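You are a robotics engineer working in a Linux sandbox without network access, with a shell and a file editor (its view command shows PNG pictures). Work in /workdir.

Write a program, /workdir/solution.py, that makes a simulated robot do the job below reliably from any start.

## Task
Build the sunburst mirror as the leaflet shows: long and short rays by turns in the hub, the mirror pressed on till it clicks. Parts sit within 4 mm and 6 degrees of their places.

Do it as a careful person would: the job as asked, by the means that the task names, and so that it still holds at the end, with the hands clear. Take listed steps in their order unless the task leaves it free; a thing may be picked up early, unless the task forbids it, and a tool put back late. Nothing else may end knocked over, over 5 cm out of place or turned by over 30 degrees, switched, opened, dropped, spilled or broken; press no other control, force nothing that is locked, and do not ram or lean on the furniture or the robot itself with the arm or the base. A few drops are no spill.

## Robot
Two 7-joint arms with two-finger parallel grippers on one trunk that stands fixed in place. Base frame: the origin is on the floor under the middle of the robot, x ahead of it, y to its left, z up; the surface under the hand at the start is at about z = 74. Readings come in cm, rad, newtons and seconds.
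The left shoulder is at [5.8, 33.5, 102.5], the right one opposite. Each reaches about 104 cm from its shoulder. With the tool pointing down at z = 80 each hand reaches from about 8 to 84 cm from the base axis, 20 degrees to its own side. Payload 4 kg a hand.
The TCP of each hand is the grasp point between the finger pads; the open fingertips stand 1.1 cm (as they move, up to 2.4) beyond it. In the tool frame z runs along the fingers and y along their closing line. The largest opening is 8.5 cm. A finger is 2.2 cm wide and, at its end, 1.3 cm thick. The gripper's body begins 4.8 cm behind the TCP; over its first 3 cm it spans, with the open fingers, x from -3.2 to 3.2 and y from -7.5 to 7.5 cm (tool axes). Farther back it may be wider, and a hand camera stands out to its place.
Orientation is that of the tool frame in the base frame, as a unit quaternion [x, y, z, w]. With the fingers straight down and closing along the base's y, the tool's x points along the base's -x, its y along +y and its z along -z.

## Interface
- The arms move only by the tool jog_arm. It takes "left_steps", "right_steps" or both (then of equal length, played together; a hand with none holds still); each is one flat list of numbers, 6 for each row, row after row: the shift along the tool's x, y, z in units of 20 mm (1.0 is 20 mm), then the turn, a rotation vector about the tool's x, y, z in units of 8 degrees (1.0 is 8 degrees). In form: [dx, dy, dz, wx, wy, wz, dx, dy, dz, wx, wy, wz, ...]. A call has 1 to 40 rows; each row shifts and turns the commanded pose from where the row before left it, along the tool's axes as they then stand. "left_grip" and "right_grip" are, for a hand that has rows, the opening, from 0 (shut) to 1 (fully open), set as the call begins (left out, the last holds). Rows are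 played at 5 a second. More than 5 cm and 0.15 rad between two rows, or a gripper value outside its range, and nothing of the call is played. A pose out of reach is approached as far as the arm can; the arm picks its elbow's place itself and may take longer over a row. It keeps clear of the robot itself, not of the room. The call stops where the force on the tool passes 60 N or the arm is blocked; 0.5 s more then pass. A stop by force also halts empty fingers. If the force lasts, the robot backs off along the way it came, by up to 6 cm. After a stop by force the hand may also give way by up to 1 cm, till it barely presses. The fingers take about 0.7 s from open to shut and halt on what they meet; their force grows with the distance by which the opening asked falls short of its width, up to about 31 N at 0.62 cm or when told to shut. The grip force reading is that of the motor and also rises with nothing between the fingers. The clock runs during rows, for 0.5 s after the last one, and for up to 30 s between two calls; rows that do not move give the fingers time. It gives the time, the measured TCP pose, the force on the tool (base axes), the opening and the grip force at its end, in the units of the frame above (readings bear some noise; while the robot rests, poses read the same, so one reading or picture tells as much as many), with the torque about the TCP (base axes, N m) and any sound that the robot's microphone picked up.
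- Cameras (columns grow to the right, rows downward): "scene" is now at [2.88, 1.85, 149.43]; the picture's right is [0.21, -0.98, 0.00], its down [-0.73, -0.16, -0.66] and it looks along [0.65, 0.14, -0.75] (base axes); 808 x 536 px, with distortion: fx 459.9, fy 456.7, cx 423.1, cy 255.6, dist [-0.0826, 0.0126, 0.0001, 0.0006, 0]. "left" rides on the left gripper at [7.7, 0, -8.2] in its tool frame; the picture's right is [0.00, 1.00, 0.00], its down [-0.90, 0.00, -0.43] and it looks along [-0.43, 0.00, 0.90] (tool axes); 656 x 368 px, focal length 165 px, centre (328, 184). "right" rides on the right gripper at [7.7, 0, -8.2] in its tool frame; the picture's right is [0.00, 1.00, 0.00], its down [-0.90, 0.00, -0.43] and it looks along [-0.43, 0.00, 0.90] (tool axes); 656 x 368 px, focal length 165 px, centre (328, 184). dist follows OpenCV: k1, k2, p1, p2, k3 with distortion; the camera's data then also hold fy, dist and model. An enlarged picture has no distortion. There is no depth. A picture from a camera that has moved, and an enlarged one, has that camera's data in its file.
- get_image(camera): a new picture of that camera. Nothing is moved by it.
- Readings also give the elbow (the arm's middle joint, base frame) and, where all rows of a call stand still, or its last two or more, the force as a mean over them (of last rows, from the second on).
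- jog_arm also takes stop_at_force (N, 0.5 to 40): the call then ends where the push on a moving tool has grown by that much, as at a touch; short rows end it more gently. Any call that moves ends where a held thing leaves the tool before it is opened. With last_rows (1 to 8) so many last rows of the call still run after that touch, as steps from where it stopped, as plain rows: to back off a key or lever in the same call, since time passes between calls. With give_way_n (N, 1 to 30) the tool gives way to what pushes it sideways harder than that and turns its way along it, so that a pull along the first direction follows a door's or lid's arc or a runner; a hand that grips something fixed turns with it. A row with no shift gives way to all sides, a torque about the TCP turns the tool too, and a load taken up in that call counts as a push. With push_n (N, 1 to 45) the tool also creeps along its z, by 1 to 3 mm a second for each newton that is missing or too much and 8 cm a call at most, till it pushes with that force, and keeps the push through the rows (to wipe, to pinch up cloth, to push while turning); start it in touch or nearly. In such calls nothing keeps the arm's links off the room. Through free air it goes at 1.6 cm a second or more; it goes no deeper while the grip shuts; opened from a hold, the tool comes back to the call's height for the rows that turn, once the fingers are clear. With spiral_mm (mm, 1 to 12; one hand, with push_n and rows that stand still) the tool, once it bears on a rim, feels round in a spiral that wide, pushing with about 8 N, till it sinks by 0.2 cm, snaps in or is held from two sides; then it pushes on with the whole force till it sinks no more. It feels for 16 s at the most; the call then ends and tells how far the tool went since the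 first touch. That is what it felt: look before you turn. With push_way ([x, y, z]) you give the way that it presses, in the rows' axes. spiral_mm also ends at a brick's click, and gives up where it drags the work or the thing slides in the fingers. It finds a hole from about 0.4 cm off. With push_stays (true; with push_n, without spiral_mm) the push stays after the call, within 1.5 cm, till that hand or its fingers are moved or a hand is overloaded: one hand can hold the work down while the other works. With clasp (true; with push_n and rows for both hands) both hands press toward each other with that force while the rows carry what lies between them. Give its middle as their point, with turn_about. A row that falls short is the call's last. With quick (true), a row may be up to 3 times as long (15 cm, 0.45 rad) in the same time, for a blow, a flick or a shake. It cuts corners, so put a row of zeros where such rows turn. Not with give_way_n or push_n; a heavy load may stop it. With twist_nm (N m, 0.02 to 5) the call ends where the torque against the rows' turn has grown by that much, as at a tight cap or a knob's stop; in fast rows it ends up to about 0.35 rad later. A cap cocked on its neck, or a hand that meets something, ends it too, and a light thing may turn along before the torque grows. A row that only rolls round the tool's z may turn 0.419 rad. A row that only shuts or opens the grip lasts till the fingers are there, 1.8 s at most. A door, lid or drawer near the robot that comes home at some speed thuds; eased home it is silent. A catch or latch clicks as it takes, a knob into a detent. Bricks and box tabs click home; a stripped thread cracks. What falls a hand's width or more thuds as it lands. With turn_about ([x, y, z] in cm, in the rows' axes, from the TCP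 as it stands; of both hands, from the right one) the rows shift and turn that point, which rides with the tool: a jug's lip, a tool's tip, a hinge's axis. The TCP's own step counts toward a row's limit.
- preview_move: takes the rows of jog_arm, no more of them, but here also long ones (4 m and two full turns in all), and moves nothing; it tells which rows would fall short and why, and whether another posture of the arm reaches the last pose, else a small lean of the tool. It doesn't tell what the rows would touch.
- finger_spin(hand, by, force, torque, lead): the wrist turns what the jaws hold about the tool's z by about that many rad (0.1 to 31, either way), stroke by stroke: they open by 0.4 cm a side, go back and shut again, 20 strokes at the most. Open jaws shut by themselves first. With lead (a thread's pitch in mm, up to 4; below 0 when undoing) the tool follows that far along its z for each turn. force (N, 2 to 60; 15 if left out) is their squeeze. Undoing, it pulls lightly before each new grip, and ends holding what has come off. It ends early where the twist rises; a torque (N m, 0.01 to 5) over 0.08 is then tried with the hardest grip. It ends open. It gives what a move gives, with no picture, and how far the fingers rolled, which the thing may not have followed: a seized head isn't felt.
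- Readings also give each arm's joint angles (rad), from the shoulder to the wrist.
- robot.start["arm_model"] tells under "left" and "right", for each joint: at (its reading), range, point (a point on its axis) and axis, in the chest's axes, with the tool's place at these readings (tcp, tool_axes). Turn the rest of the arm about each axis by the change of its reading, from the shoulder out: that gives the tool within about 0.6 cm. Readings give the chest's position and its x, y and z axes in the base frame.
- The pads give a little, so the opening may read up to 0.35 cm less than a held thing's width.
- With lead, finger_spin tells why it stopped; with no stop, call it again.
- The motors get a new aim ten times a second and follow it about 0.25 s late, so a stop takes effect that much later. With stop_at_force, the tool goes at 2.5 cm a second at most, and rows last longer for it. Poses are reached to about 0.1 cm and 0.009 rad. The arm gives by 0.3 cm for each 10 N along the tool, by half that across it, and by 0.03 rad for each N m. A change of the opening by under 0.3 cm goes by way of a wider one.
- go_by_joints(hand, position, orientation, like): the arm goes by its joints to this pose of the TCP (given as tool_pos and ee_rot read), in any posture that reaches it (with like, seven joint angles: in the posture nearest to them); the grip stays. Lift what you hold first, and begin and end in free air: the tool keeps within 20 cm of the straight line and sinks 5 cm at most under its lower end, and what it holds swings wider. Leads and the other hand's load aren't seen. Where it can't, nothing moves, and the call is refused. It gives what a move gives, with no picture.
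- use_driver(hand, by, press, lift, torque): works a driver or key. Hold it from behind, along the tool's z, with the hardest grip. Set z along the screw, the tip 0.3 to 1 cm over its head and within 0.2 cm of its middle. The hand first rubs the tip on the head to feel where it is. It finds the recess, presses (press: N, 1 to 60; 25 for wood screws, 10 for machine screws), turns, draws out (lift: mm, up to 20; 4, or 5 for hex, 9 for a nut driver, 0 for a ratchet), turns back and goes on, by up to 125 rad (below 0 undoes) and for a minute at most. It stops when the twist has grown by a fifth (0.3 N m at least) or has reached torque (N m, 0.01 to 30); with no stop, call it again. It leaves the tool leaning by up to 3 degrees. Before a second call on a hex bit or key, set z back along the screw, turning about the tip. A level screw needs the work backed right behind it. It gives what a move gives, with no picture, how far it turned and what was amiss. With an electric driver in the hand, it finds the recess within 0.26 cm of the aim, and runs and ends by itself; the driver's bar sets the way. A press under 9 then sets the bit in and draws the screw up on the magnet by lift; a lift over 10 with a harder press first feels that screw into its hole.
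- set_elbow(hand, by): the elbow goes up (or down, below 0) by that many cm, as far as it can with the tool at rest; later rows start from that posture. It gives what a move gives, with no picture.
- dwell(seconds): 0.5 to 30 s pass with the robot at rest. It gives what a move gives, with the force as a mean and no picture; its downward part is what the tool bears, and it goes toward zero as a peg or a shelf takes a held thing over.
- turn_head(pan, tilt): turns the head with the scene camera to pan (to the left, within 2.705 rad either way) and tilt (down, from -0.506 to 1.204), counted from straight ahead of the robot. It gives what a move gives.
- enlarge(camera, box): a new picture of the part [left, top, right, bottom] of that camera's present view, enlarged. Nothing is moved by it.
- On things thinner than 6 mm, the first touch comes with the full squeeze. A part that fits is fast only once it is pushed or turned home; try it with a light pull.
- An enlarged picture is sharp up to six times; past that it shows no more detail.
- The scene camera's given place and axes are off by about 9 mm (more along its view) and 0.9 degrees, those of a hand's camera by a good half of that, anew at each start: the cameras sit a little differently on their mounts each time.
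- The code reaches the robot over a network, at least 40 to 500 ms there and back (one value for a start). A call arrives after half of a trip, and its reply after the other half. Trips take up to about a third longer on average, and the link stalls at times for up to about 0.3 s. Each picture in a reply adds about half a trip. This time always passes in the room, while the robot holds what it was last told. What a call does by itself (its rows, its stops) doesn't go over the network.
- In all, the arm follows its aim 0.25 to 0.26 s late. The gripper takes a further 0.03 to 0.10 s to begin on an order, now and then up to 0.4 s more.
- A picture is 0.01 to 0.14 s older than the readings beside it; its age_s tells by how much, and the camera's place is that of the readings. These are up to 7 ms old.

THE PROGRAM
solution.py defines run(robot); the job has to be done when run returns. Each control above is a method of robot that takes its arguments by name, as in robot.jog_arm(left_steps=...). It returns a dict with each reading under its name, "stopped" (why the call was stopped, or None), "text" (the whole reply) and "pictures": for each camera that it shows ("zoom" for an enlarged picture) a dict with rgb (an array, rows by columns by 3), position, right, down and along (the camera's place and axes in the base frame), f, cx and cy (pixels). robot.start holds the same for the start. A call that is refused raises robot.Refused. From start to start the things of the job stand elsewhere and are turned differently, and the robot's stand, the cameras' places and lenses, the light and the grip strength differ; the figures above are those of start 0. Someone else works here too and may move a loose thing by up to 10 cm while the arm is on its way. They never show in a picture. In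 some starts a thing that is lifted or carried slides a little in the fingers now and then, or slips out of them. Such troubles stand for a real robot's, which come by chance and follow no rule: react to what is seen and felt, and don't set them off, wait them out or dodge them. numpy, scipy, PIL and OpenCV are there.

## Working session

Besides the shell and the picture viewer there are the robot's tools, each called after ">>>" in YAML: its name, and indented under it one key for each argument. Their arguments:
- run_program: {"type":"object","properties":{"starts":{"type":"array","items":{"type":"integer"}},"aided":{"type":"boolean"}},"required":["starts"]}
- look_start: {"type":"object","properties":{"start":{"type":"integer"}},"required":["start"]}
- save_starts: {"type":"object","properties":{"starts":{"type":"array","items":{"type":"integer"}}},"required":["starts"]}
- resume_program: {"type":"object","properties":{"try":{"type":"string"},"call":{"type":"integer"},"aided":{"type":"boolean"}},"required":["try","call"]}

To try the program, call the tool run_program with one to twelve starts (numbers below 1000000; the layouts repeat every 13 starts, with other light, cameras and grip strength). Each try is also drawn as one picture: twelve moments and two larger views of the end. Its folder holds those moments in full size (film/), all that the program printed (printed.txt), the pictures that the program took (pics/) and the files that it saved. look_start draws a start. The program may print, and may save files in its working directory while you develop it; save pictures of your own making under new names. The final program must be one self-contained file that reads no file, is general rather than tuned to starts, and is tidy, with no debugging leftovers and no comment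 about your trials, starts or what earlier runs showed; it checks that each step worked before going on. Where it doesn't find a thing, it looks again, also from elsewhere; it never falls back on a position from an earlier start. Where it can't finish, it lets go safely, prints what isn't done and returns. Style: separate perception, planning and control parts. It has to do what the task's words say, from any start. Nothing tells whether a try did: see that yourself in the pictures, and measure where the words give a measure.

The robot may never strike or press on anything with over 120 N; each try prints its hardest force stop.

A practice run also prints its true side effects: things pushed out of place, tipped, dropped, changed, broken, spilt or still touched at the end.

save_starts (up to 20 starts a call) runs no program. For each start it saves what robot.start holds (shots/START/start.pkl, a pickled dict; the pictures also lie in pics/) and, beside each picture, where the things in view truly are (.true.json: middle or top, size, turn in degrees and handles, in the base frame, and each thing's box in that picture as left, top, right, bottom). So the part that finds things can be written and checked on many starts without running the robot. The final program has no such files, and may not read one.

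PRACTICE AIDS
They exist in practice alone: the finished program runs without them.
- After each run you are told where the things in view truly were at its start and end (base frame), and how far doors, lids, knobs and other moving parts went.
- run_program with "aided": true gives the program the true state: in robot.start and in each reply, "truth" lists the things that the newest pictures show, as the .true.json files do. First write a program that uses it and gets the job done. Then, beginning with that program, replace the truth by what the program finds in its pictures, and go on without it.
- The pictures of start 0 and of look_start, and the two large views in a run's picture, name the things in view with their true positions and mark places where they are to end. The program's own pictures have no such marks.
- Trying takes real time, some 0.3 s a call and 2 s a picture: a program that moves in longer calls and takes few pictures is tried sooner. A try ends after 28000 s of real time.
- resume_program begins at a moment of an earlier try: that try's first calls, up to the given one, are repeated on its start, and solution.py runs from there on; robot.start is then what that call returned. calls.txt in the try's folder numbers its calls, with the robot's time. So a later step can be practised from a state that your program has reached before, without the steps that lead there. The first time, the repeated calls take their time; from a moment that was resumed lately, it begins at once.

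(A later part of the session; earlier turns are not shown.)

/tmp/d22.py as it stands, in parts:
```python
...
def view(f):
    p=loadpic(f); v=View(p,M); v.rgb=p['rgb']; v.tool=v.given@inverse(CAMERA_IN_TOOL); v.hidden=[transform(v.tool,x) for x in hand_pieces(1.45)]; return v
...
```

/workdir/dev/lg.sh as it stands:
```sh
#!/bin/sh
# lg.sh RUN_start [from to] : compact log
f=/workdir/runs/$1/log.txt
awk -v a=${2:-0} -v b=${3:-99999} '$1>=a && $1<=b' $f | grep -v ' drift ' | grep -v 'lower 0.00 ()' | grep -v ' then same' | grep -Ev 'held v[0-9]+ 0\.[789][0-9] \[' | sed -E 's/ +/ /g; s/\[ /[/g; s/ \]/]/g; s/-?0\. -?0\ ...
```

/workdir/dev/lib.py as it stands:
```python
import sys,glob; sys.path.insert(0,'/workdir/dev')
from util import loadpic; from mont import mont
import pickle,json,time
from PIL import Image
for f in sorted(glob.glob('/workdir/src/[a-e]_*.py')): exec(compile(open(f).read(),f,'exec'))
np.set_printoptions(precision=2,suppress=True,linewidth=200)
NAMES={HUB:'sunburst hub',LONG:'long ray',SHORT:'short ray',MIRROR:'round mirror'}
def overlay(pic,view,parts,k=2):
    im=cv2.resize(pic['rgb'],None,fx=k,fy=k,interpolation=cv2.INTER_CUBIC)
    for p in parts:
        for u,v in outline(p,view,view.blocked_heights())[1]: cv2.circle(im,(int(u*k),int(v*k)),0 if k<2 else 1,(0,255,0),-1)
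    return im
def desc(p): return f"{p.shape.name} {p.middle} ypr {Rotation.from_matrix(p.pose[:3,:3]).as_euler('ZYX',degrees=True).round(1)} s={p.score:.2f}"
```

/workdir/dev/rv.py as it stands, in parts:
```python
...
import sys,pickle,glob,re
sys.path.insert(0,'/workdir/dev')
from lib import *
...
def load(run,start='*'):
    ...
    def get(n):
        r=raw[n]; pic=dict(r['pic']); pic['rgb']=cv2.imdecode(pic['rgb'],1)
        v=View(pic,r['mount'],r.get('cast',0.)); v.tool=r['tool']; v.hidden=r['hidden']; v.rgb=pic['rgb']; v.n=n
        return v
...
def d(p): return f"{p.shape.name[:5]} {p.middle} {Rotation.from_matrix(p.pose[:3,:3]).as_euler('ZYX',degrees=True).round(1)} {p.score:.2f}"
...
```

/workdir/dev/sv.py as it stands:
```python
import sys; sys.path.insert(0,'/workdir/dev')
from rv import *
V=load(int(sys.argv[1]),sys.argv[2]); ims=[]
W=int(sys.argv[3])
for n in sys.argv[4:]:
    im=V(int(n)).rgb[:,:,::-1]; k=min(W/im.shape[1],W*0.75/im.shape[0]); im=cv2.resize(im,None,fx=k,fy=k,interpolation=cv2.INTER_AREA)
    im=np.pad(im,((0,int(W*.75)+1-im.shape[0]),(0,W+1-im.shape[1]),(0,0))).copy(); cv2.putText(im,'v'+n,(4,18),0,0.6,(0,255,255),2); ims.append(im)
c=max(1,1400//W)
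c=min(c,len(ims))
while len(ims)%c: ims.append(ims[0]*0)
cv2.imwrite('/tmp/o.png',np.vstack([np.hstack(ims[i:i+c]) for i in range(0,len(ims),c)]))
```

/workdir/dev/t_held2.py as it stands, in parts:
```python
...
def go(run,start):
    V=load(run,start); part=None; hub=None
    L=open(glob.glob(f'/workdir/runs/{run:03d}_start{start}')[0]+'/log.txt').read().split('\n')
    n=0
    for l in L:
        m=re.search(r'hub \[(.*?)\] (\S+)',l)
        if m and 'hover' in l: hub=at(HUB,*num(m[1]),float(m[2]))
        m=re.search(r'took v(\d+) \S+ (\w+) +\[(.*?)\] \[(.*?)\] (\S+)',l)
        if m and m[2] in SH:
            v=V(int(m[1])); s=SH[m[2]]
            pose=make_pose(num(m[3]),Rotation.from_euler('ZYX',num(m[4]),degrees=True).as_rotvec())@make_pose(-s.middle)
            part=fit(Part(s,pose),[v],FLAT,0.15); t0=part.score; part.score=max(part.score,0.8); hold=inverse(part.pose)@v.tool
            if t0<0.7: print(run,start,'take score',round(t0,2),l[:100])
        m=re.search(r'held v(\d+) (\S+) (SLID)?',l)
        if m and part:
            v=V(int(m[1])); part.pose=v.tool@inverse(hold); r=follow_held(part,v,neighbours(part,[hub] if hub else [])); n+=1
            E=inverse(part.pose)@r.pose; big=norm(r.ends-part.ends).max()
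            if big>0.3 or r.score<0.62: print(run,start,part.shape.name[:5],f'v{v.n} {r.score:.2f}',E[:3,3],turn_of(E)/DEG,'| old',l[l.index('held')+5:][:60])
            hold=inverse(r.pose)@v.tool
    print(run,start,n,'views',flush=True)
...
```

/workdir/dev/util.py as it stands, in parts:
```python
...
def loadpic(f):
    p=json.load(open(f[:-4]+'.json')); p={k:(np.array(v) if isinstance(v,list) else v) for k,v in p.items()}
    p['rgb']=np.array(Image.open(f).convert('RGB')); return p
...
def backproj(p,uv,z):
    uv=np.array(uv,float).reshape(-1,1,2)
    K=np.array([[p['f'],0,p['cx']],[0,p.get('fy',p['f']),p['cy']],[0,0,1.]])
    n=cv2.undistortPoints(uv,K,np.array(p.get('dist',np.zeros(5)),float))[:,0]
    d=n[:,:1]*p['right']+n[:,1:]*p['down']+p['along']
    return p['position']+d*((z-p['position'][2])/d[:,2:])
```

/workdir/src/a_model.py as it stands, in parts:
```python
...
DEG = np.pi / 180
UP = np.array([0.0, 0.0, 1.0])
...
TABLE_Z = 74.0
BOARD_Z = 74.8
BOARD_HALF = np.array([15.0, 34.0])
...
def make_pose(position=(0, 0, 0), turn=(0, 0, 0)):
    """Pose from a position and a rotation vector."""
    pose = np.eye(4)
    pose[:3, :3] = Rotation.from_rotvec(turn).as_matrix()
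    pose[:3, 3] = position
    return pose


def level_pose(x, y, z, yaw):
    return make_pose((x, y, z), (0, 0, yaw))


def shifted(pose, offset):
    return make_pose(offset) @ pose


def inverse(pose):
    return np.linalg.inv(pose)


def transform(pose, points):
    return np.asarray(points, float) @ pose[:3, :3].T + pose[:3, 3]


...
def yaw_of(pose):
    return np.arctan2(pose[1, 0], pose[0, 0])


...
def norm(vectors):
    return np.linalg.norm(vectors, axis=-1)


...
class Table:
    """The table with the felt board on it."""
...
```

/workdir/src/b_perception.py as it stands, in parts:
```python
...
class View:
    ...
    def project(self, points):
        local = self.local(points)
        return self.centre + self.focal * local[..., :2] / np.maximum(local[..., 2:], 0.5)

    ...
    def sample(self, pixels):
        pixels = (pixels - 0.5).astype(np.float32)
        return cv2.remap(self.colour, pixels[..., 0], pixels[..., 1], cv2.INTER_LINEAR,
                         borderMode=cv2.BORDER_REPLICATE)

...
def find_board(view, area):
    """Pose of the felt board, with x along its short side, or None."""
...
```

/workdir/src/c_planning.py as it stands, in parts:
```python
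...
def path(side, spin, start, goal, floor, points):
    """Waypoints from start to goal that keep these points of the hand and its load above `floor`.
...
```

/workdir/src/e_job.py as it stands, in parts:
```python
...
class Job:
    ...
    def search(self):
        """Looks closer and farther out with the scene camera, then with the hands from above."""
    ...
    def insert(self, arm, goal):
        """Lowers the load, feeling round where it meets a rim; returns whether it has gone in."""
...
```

View /tmp/o.png

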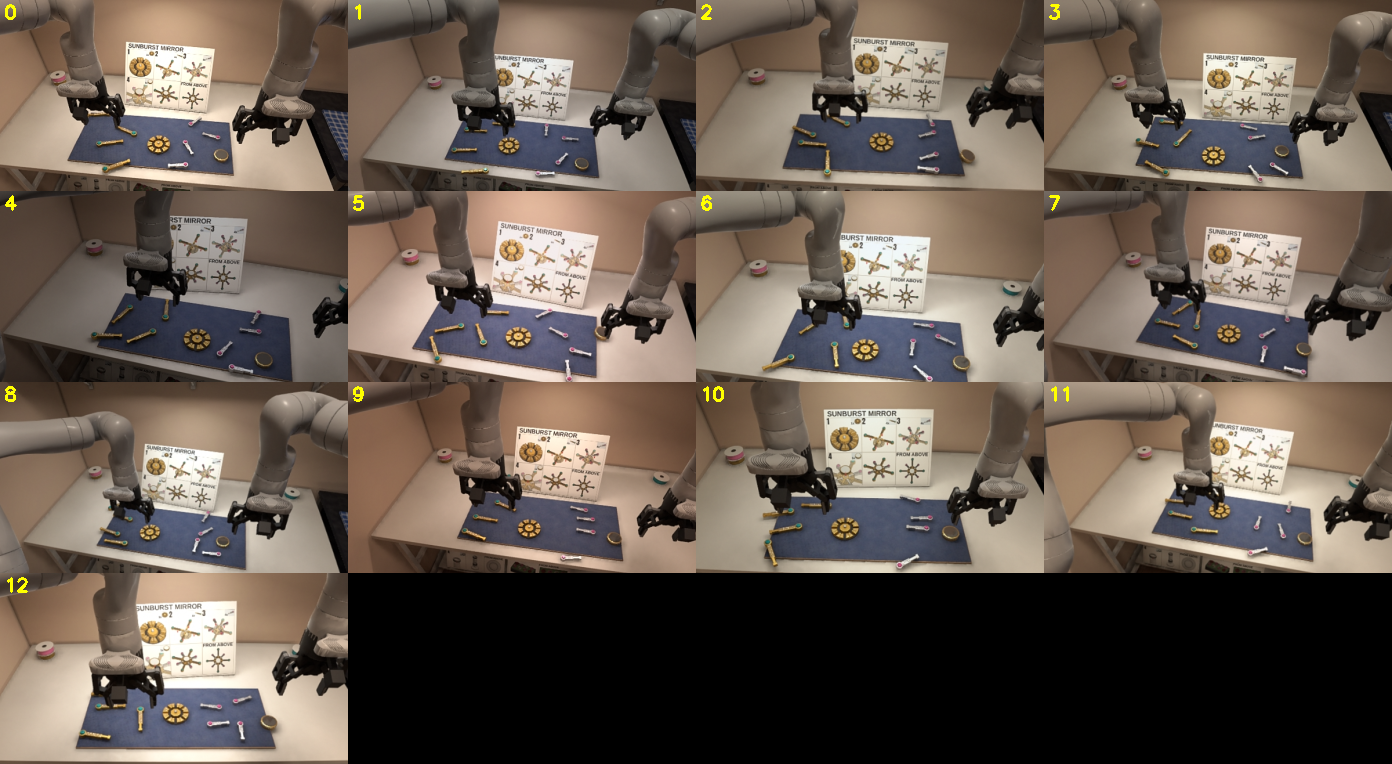

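```bash
cd /workdir && python3 - <<'EOF'
import json,glob
for s in (9,100,113,126):
    J=json.load(open(glob.glob(f'shots/{s}/pics/*scene*.true.json')[0])); J=J if isinstance(J,list) else J.get('things',J)
    print(s,[t['centre'][:2] for t in J if t['name']=='long ray'])
EOF
cat > /tmp/p.py <<'EOF'
import sys; sys.path.insert(0,'/workdir/dev')
from rv import *
import os
ims=[]
for lay in range(13):
    c=[d for d in sorted(glob.glob('/workdir/runs/0[12]*_start*'),reverse=True) if int(d.split('start')[1])%13==lay and glob.glob(d+'/views.pk*') and os.path.exists(d+'/log.txt') and 'PLAN' in open(d+'/log.txt').read()]
    dd=c[0]; run,st=int(dd.split('/')[-1][:3]),dd.split('start')[1]
    n=int(re.search(r'PLAN v(\d+)',open(dd+'/log.txt').read())[1]); V=load(run,st)
    vb=V(n-3); mid=np.array([70,8.]); B=find_board(vb,(mid-[28,60],mid+[28,60]))
    if B is None: print(lay,'no board'); continue
    x,y=np.meshgrid(np.arange(32,10,-.125),np.arange(30,-30,-.125),indexing='ij')
    px=vb.project(transform(B,np.dstack([x,y,x*0-0.8]))).astype(np.float32)-.5
    im=cv2.remap(vb.rgb[:,:,::-1].copy(),px[...,0],px[...,1],cv2.INTER_LINEAR)
    for k in range(15,32,5): cv2.line(im,(0,(32-k)*8),(14,(32-k)*8),(0,0,255),1); cv2.line(im,(466,(32-k)*8),(480,(32-k)*8),(0,0,255),1)
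    for k in (-20,-15,0,15,20): cv2.line(im,((30-k)*8,150),((30-k)*8,176),(0,255,0),1)
    cv2.putText(im,f'{lay}',(20,18),0,0.6,(0,255,255),2); ims.append(im); print(lay,run,st,B[:2,3],round(yaw_of(B)/DEG,1))
while len(ims)%3: ims.append(ims[0]*0)
cv2.imwrite('/tmp/o.png',np.vstack([np.hstack(ims[i:i+3]) for i in range(0,len(ims),3)]))
EOF
python3 /tmp/p.py
```

```text
9 [[56.5, 31.5], [66.0, 29.2], [75.2, 22.2], [94.3, 27.6]]
100 [[56.5, 31.5], [66.0, 29.2], [75.2, 22.2], [94.3, 27.6]]
113 [[56.5, 31.5], [66.0, 29.2], [75.2, 22.2], [94.3, 27.6]]
126 [[56.5, 31.5], [66.0, 29.2], [75.2, 22.2], [94.3, 27.6]]
0 21 39 [69.5  14.38] 0.0
1 16 14 [69.5   9.38] 0.4
2 21 28 [69.5  -0.44] 0.0
3 21 29 [69.5   4.19] 0.4
4 16 17 [68.09  9.94] 1.3
5 16 18 [69.37 19.56] 0.0
6 16 19 [69.5   9.44] 0.0
7 16 20 [68.92 11.95] -3.4
8 16 21 [69.5  19.38] 0.0
9 21 35 [69.44  4.69] 0.0
10 16 23 [70.07  2.92] 0.8
11 15 11 [69.38  9.5 ] 0.0
12 21 38 [69.37 -0.38] 0.0
```

View /tmp/o.png

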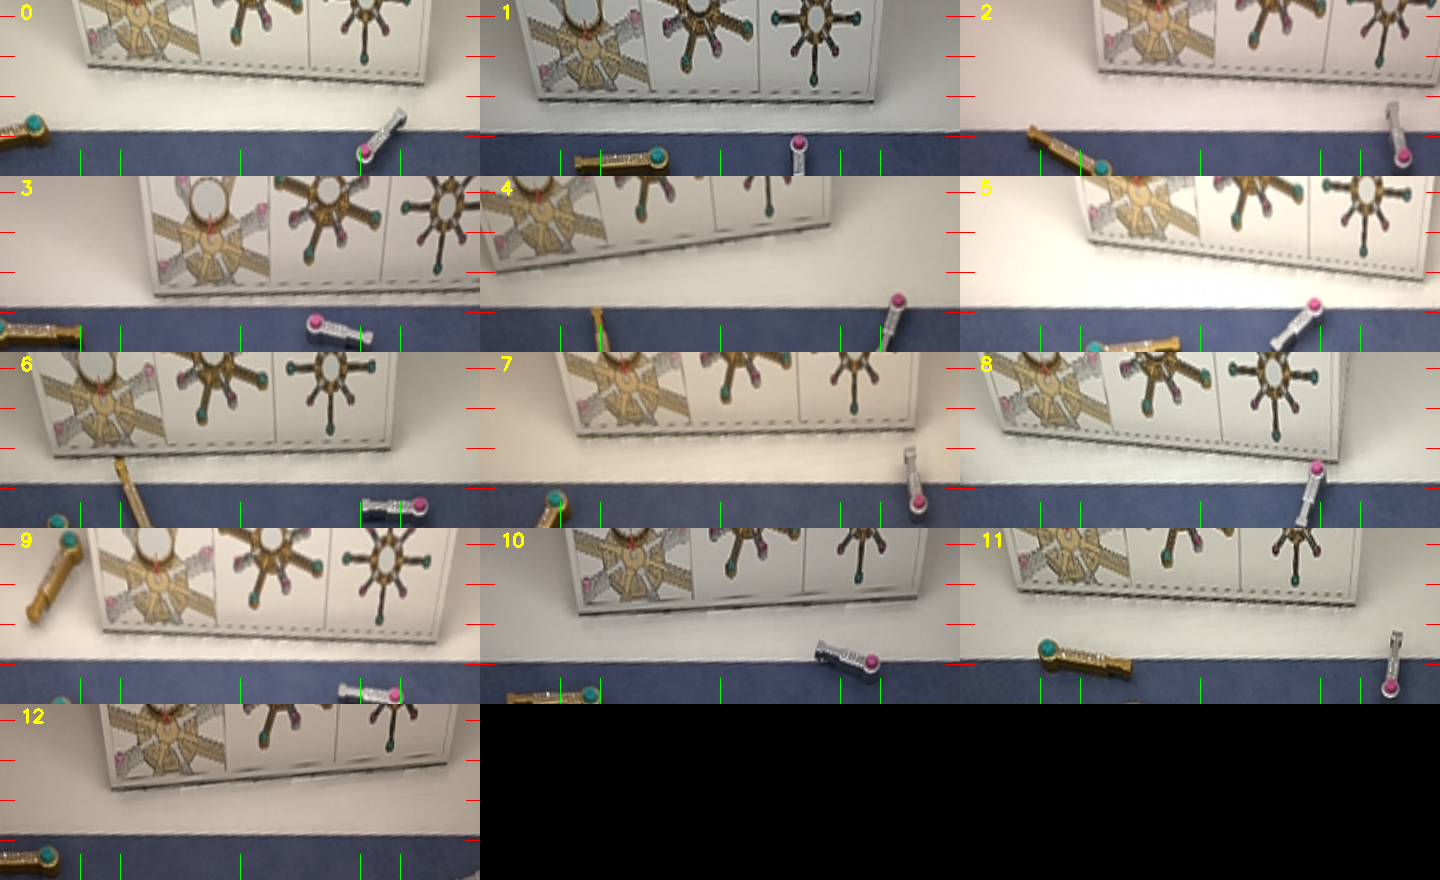

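```bash
cd /workdir && python3 - <<'EOF'
import cv2
im=cv2.imread('shots/109/pics/000_scene.png')[30:220,360:570]; im=cv2.resize(im,None,fx=4,fy=4,interpolation=cv2.INTER_CUBIC)
im2=cv2.imread('runs/021_start35/film/08_682s.png'); k=760/im2.shape[0]; im2=cv2.resize(im2,None,fx=k,fy=k)
import numpy as np
w=im2.shape[1]; cv2.imwrite('/tmp/o.png',np.hstack([im,im2[:,w//2-330:w//2+330]]))
EOF
```

```text
(no output)
```

View /tmp/o.png

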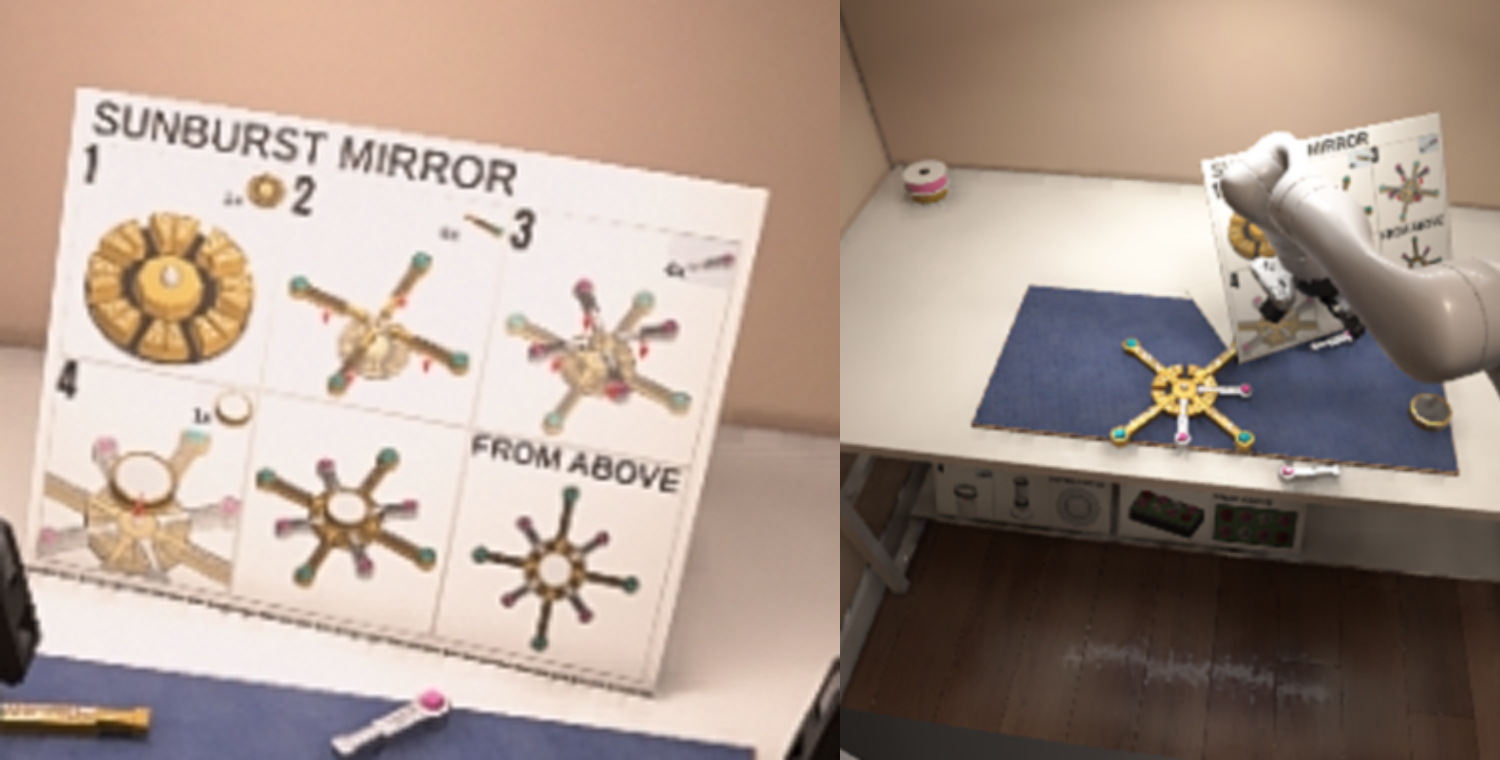

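```bash
cd /workdir && cat > /tmp/p.py <<'EOF'
import sys; sys.path.insert(0,'dev')
from util import *
np.set_printoptions(precision=2,suppress=True)
p=loadpic('shots/109/pics/000_scene.png'); c=np.array([(77,88),(769,189),(28,568),(655,695)])/4+[360,30]
b=backproj(p,c[2:],74); print(b,np.linalg.norm(b[0]-b[1]))
for z in (98,100,102,104):
    t=backproj(p,c[:2],z); print(z,np.linalg.norm(t[0]-t[1]),(t-b).mean(0))
EOF
python3 /tmp/p.py
cat > /tmp/p2.py <<'EOF'
import sys; sys.path.insert(0,'/workdir/dev')
from rv import *
import os
def find_leaflet(view, table):
    """Pose of the middle of the leaflet's bottom edge, which shows as a long dark line, or None."""
    step = 0.25
    x, y = np.meshgrid(np.arange(-6, 18, step) + BOARD_HALF[0], np.arange(-38, 38, step), indexing="ij")
    span = int(2 * LEAFLET_HALF / step)
    best = (0.0, None)
    for yaw in np.arange(-15, 15.1, 0.5) * DEG:
        frame = shifted(table.board, (TABLE_Z - BOARD_Z) * UP) @ level_pose(0, 0, 0, yaw)
        bright = view.sample(view.project(transform(frame, np.dstack([x, y, 0 * x]))))[..., 2]
        dip = np.minimum(np.roll(bright, 4, 0), np.roll(bright, -4, 0)) - bright
        line = cv2.blur(np.clip(dip, -0.06, 0.06), (span, 1), borderType=cv2.BORDER_CONSTANT)
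        cell = np.unravel_index(line.argmax(), line.shape)
        best = max(best, (line[cell], frame @ make_pose((x[cell], y[cell], 0))), key=lambda pair: pair[0])
    return best
LEAFLET_HALF=21
ims=[]
for dd in sorted(glob.glob('/workdir/runs/0[12]*_start*')):
    if not(glob.glob(dd+'/views.pk*') and os.path.exists(dd+'/log.txt') and 'PLAN' in open(dd+'/log.txt').read()) or int(dd.split('/')[-1][:3])<15: continue
    run,st=int(dd.split('/')[-1][:3]),dd.split('start')[1]
    n=int(re.search(r'PLAN v(\d+)',open(dd+'/log.txt').read())[1]); V=load(run,st)
    vb=V(n-3); mid=np.array([70,8.]); B=find_board(vb,(mid-[28,60],mid+[28,60]))
    t0=time.time(); s,L=find_leaflet(vb,Table(B)); E=inverse(B)@L
    print(int(st)%13,run,st,B[:2,3],round(yaw_of(B)/DEG,1),'|',round(float(s),3),L[:2,3],round(yaw_of(L)/DEG,1),round(time.time()-t0,2))
EOF
python3 /tmp/p2.py | sort -n
```

```text
[[90.14 33.78 74.  ]
 [85.83 -7.11 74.  ]] 41.118444991934076
98 42.81125818896773 [18.36 -1.02 24.  ]
100 41.13959640884404 [14.31 -1.43 26.  ]
102 39.46793462872035 [10.27 -1.85 28.  ]
104 37.79627284859666 [ 6.22 -2.27 30.  ]
0 21 26 [69.5  14.44] 0.0 | 0.06 [91.93 12.56] -3.5 0.24
0 21 39 [69.5  14.38] 0.0 | 0.06 [92.18 12.44] -3.0 0.28
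1 16 14 [69.5   9.38] 0.4 | 0.06 [88.75 11.36] -0.1 0.2
2 21 28 [69.5  -0.44] 0.0 | 0.06 [91.66 -8.66] -2.5 0.28
3 16 16 [69.44  4.38] 0.0 | 0.06 [86.78 -6.22] 0.5 0.27
3 21 29 [69.5   4.19] 0.4 | 0.06 [86.9 -5.8] 0.9 0.26
4 16 17 [68.09  9.94] 1.3 | 0.06 [90.88 17.72] 9.3 0.3
5 16 18 [69.37 19.56] 0.0 | 0.06 [90.72 12.91] -7.0 0.25
6 16 19 [69.5   9.44] 0.0 | 0.06 [88.7  11.69] 1.5 0.29
7 15 7 [68.87 12.02] -3.5 | 0.06 [90.68  7.33] -2.5 0.28
7 16 20 [68.92 11.95] -3.4 | 0.06 [90.5   7.53] -2.4 0.29
8 15 8 [69.5  19.44] 0.0 | 0.058 [89.71 23.27] -5.5 0.25
8 16 21 [69.5  19.38] 0.0 | 0.058 [89.65 23.13] -5.0 0.25
9 15 9 [69.37  4.56] 0.0 | 0.06 [87.76  0.92] -2.0 0.25
9 21 35 [69.44  4.69] 0.0 | 0.06 [87.83  1.29] -2.0 0.26
10 15 10 [70.05  2.95] 0.6 | 0.06 [92.25 -0.1 ] 3.1 0.24
10 16 23 [70.07  2.92] 0.8 | 0.06 [92.29 -0.31] 3.3 0.25
11 15 11 [69.38  9.5 ] 0.0 | 0.06 [92.51 11.54] -3.0 0.26
12 15 12 [69.5  -0.38] 0.0 | 0.06 [92.4  -5.29] 4.0 0.26
12 21 38 [69.37 -0.38] 0.0 | 0.06 [92.26 -5.04] 4.0 0.27
```

```bash
cd /workdir && for s in 26 28 29 38 39; do echo == $s; grep inspect runs/021_start$s/log.txt | tail -2 | cut -c1-200; grep -E "lower (0\.[4-9]|[12]\.)|bottom|SETBACK|DEADEND|SEARCH" runs/021_start$s/log.txt | cut -c1-110; done; ls runs/021_start39; grep -c truly runs/021_start39/*.txt
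```

```text
== 26
 724.2  inspect v132 ['S 0.04 1 0.84', 'S 0.11 0 0.87', 'S 0.04 0 0.86', 'S 0.08 0 0.88', 'L 0.07 0 0.85', 'L 0.05 0 0.82', 'L 0.18 1 0.82', 'L 0.05 0 0.87']
 776.0  inspect v143 ['S 0.05 1 0.81', 'S 0.10 0 0.85', 'S 0.05 0 0.84', 'S 0.06 0 0.85', 'M 0.01 0 0.64', 'L 0.09 1 0.87', 'L 0.07 1 0.84', 'L 0.19 0 0.84', 'L 0.04 1 0.89']
 219.9   lower 1.06 (3.0, 0.1) stop
 367.9   lower 1.05 (3.0, 0.1) stop
 387.7 SETBACK <run_path>.Setback: the long ray slipped out of the left hand
 767.6   lower 1.19 (10, 0.1) stop
== 28
 651.4  inspect v119 ['S 0.12 1 0.89', 'S 0.03 0 0.91', 'S 0.05 1 0.90', 'S 0.01 0 0.91', 'L 0.09 0 0.79', 'L 0.15 0 0.91', 'L 0.07 0 0.91', 'L 0.08 0 0.88']
 713.1  inspect v131 ['S 0.13 1 0.86', 'S 0.02 0 0.90', 'S 0.02 1 0.87', 'S 0.02 0 0.89', 'M 0.03 0 0.72', 'L 0.09 1 0.82', 'L 0.18 0 0.91', 'L 0.08 0 0.91', 'L 0.07 0 0.89']
 221.1   lower 0.94 (3.0, 0.1) stop
 322.6 SETBACK <run_path>.Setback: the long ray slipped out of the right hand
 477.0   lower 1.11 (3.0, 0.1) stop
 594.4   lower 0.48 () stop
 704.5   lower 1.32 (10, 0.1) stop
== 29
 635.5  inspect v120 ['S 0.06 0 0.94', 'S 0.06 2 0.92', 'S 0.08 0 0.87', 'L 0.18 3 0.91', 'L 0.10 1 0.82', 'L 0.03 1 0.91', 'L 0.25 3 0.79', 'S 0.16 2 0.75']
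 688.8  inspect v131 ['S 0.07 0 0.93', 'S 0.05 2 0.90', 'S 0.08 0 0.86', 'M 0.04 0 0.70', 'L 0.27 3 0.92', 'L 0.11 0 0.84', 'L 0.06 1 0.91', 'L 0.32 3 0.83', 'S 0.18 4 0.84']
 251.8   lower 0.98 (3.0, 0.1) stop
 305.8   lower 0.73 (3.0, 0.1) stop
 362.6   lower 0.99 (3.0, 0.1) stop
 419.7   lower 1.05 (3.0, 0.1) stop
 480.1   lower 0.70 (3.0, 0.1) stop
 542.0   lower 1.11 (3.0, 0.1) stop
 614.9   lower 1.12 (3.0, 0.1) stop
 680.8   lower 1.36 (10, 0.1) stop
== 38
 698.1  inspect v114 ['S 0.03 0 0.87', 'S 0.07 0 0.93', 'S 0.06 0 0.92', 'S 0.06 2 0.90', 'L 0.03 0 0.79', 'L 0.09 0 0.92', 'L 0.06 0 0.74', 'L 0.11 0 0.93']
 756.0  inspect v125 ['S 0.07 1 0.87', 'S 0.01 0 0.92', 'S 0.06 1 0.89', 'S 0.09 2 0.90', 'M 0.02 0 0.78', 'L 0.07 0 0.84', 'L 0.13 1 0.92', 'L 0.11 0 0.71', 'L 0.07 0 0.90']
 472.6   lower 1.14 (3.0, 0.1) stop
 538.2   lower 1.04 (3.0, 0.1) stop
 620.8   lower 0.57 (3.0, 0.1) stop
 743.3   lower 0.52 (3.0, 0.1) stop
 747.0   lower 0.82 (10, 0.1) stop
== 39
 706.8  inspect v126 ['S 0.07 0 0.84', 'S 0.01 0 0.84', 'S 0.04 0 0.87', 'S 0.04 0 0.80', 'L 0.08 1 0.82', 'L 0.20 1 0.83', 'L 0.12 1 0.85', 'L 0.24 1 0.77']
 757.6  inspect v137 ['S 0.06 0 0.82', 'S 0.08 1 0.82', 'S 0.06 0 0.87', 'S 0.11 1 0.95', 'M 0.00 0 0.68', 'L 0.03 2 0.84', 'L 0.24 1 0.84', 'L 0.07 2 0.81', 'L 0.33 2 0.92']
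 149.2 SETBACK <run_path>.Setback: the long ray has moved
 191.0   lower 1.00 (3.0, 0.1) stop
 300.7   lower 1.23 (3.0, 0.1) stop
 407.9   lower 0.88 (3.0, 0.1) stop
 749.1   lower 1.29 (10, 0.1) stop
calls.txt
film
film.png
log.txt
pics
printed.txt
solution.py
views.pks
runs/021_start39/calls.txt:0
runs/021_start39/log.txt:0
runs/021_start39/printed.txt:0
```

```bash
cd /workdir && W=150 dev/lg.sh 021_start29 | grep -E "CAL|hover|lower|took|PLAN" | cut -c1-135 | head -44; echo; W=170 dev/lg.sh 021_start26 355 400; echo; W=170 dev/lg.sh 021_start28 285 335
```

```text
 56.0 CAL hub [61.57 6.93 75.8] [6. ] 0.90 [0. -0.05 -1.23] [-0.23 0.3 0.12]
 108.2 CAL hub [61.57 6.81 75.8] [6. ] 0.90 [-0.28 -0.18 0.17] [-0.07 -0.48 0.48]
 129.8 PLAN v20 left hub [61.57 6.82 75.8] [6. ] 0.87 -> aside [65.57 6.82 75.8] 6 cost 0.0 grasp [0. 0. 4.07] roll 0.00
 155.1 took v22 0.99 hub [61.56 6.99 75.8] [6. ] 0.92 off [-0.12 -0.01 0.12]
 171.0 PLAN v26 left long [70.29 21.58 75.5] [152. ] 0.91 -> seat [64.5 14.56 75.5] 96 cost 0.0 grasp [6.2 0. 2.67] roll 0.00
 188.6 lower 0.17 () 
 190.8 took v28 1.4 long [70.39 21.83 75.5] [152. ] 0.85 off [0.17 -0. -0.23]
 197.8 hover [0.02 0.16 1.49] hub [65.27 7.04] 5.9
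 203.8 lower 0.04 (3.0, 0.1) stop
 218.0 PLAN v37 left long [65.49 36.64 75.5] [77. ] 0.89 -> seat [57.71 6.19 75.5] -174 cost 0.0 grasp [6.2 0. 2.67] roll 0.00
 239.4 took v39 1.4 long [65.87 36.52 75.5] [76. ] 0.87 off [0.12 0. -0.06]
 247.8 hover [-0.04 0.06 1.37] hub [65.29 7.05] 5.9
 251.8 lower 0.98 (3.0, 0.1) stop
 269.3 PLAN v49 left long [53.09 28.95 75.21] [-113. 4. 7.] 0.90 -> seat [72.81 7.86 75.5] 7 cost 0.2 grasp [5.9 0. 2.85] roll 0.00
 286.8 lower 0.17 () 
 289.0 took v51 1.41 long [53.7 28.58 75.38] [-113. 4. 10.] 0.85 off [-0.22 -0.03 -0.15]
 301.1 hover [0.08 0.09 1.55] hub [65.27 6.96] 6.7
 305.8 lower 0.73 (3.0, 0.1) stop
 326.3 PLAN v61 left long [79.95 29.25 75.5] [88. ] 0.93 -> seat [66.16 -0.64 75.5] -83 cost 3.0 grasp [5.85 0.29 3.07] roll -0.12
 347.0 took v63 1.45 long [80.15 29.21 75.56] [89. -0. -5.] 0.84 off [-0.18 0.1 0.07]
 358.4 hover [-0.01 0.13 1.45] hub [65.28 6.97] 6.7
 362.6 lower 0.99 (3.0, 0.1) stop
 382.5 PLAN v73 left short [54. -10.39 75.39] [-141. 9. 4.] 0.88 -> seat [61.63 2.3 75.5] -128 cost 0.0 grasp [4.55 0. 2.67] roll 0.00
 405.6 took v75 1.48 short [53.86 -10.13 75.45] [-139. 10. -1.] 0.80 off [-0.18 0.09 -0.07]
 416.1 hover [-0.1 0. 1.45] hub [65.27 6.97] 6.9
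 419.7 lower 1.05 (3.0, 0.1) stop
 440.4 PLAN v85 right short [57.21 -19.74 75.5] [57. ] 0.94 -> seat [61.63 2.31 75.5] -128 cost 0.0 grasp [4.55 0. 2.67] roll 0.00
 456.8 lower 0.31 () 
 458.8 took v87 1.4 short [57.15 -19.72 75.5] [57. ] 0.89 off [-0.16 -0.03 -0.24]
 472.3 hover [-0.05 0.18 1.46] hub [65.22 6.87] 7.7
 480.1 lower 0.70 (3.0, 0.1) stop
 504.5 PLAN v97 right short [74.12 -11.43 75.5] [107. ] 0.94 -> seat [60.55 10.49 75.5] 142 cost 2.5 grasp [4.55 0. 2.67] roll 0.00
 524.5 took v99 1.43 short [73.73 -11.16 75.5] [107. ] 0.80 off [-0.07 -0.02 0.05]
 534.5 hover [0.18 -0.07 1.53] hub [65.2 6.87] 7.6
 542.0 lower 1.11 (3.0, 0.1) stop
 575.3 PLAN v110 right short [79.85 -7.54 75.5] [75. ] 0.94 -> seat [69.74 3.44 75.5] -38 cost 3.0 grasp [3.72 0. 2.9] roll 0.00
 596.5 took v112 1.4 short [79.89 -7.55 75.5] [75. ] 0.80 off [0.1 -0.03 0.04]
 610.8 hover [0.13 -0.08 1.42] hub [65.02 7.07] 7.5
 614.9 lower 1.12 (3.0, 0.1) stop
 642.9 PLAN v123 right mirro [66.77 -21.8 75.6] [1. ] 0.71 -> seat [64.92 7.11 77.1] 0 cost 1.3 grasp [-0.36 0. 2.57] roll 0.00
 664.8 took v125 5.8 mirro [66.61 -21.75 75.6] [-7. ] 0.90 off [-0.18 0.03 -0.03]
 672.3 hover [-0.09 0.02 1.46] hub [64.88 7.07] 7.3
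 678.2 lower 0.00 (3.0, 0.1) 
 680.8 lower 1.36 (10, 0.1) stop

 355.0 shut 1.43
 355.0 took v63 1.43 long [82.43 43.2 75.57] [-77. 0. 13.] 0.80 off [0.08 -0.13 -0.21]
 363.6 hover [-0.04 -0.03 1.48] hub [66.33 11.83] 27.3
 367.9 lower 1.05 (3.0, 0.1) stop
 372.5 held v69 0.62 [0.01 0.06 -0.] [-0. -0. -0.09]
 381.8 held v70 0.63 [-0.01 0.01 -0.] [-0. -0. 0.02]
 387.7 ! jog_arm left ['stopped in row 3 (left hand): the held thing left the tool; the commanded pose is now the measured one'] [-0.6, 0.6, 1.0]
 387.7 SETBACK <run_path>.Setback: the long ray slipped out of the left hand
 396.8 review [71, 72] ~long [59.52 8.62 75.5] [-156. ] 0.85 by [0.02 0.25 -0.79]
 396.8 PLAN v73 left long [59.52 8.62 75.5] [-156. ] 0.85 -> seat [59.58 8.34 75.5] -153 cost 0.0 grasp [6.2 0. 2.67] roll 0.00

 293.9 inspect v51 ['L 0.02 0 0.85', 'L 0.08 1 0.80', 'L 0.04 0 0.80']
 298.5 PLAN v54 right long [80.26 15.43 75.5] [-120. ] 0.89 -> seat [70.44 -10.67 75.5] -77 cost 4.0 grasp [7.34 -0. 2.81] roll 0.00
 320.0 shut 1.42
 320.0 took v56 1.42 long [80.14 15.32 75.5] [-120. ] 0.86 off [0.18 0.01 -0.01]
 322.6 ! jog_arm right ['stopped in row 8 (right hand): the held thing left the tool; the commanded pose is now the measured one'] [0.1, -0.7, -0.7]
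 322.6 SETBACK <run_path>.Setback: the long ray slipped out of the right hand
 328.1 review [57, 58] -long [80.14 15.32 75.5] [-120. ] 0.32; +long [78.04 15.35 75.5] [-120. ] 0.89
 328.1 PLAN v59 right long [78.04 15.35 75.5] [-120. ] 0.89 -> seat [70.44 -10.67 75.5] -77 cost 3.5 grasp [7.1 -0. 2.89] roll 0.00
```

```bash
cd /workdir && grep -E "^ *3[4-9][0-9]\.[0-9]" runs/021_start26/log.txt | cut -c1-170 | head -20; python3 dev/sv.py 21 26 460 63 66 68 69 70 71
```

```text
 344.2  then same long  [82.47 43.17 75.5 ] [-77.  -0.   0.] 0.82
 352.8   lower 0.00 () 
 355.0   shut 1.43
 355.0   took v63 1.43 long  [82.43 43.2  75.57] [-77.   0.  13.] 0.80 off [ 0.08 -0.13 -0.21]
 359.7   held v64 0.77 [-0.03 -0.01  0.  ] [-0.   -0.   -0.01]
 363.6   held v66 0.78 [-0.01  0.03  0.  ] [-0.  -0.  -0.3]
 363.6   hover [-0.04 -0.03  1.48] hub [66.33 11.83] 27.3
 367.9   lower 1.05 (3.0, 0.1) stop
 367.9   held v68 0.78 [ 0.   -0.01  0.  ] [-0.   -0.    0.05]
 372.5   held v69 0.62 [ 0.01  0.06 -0.  ] [-0.   -0.   -0.09]
 381.8   held v70 0.63 [-0.01  0.01 -0.  ] [-0.   -0.    0.02]
 387.7    ! jog_arm left ['stopped in row 3 (left hand): the held thing left the tool; the commanded pose is now the measured one'] [-0.6, 0.6, 1.0]
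 387.7 SETBACK <run_path>.Setback: the long ray slipped out of the left hand
 395.5    drift left [ 0.09  0.21 -0.42] 0.015 at [33. 55. 92.] [40.25  0.87  0.  ] [-0.449, 0.265, 0.307, 2.03, -0.119, 0.853, 0.152]
 396.8   review [71, 72] ~long  [59.52  8.62 75.5 ] [-156.    0.    0.] 0.85 by [ 0.02  0.25 -0.79]
 396.8 PLAN v73 left long  [59.52  8.62 75.5 ] [-156.    0.    0.] 0.85 -> seat [59.58  8.34 75.5 ] -153 cost 0.0 grasp [6.2  0.   2.67] x[-1.  0.  0.] roll 0.00
```

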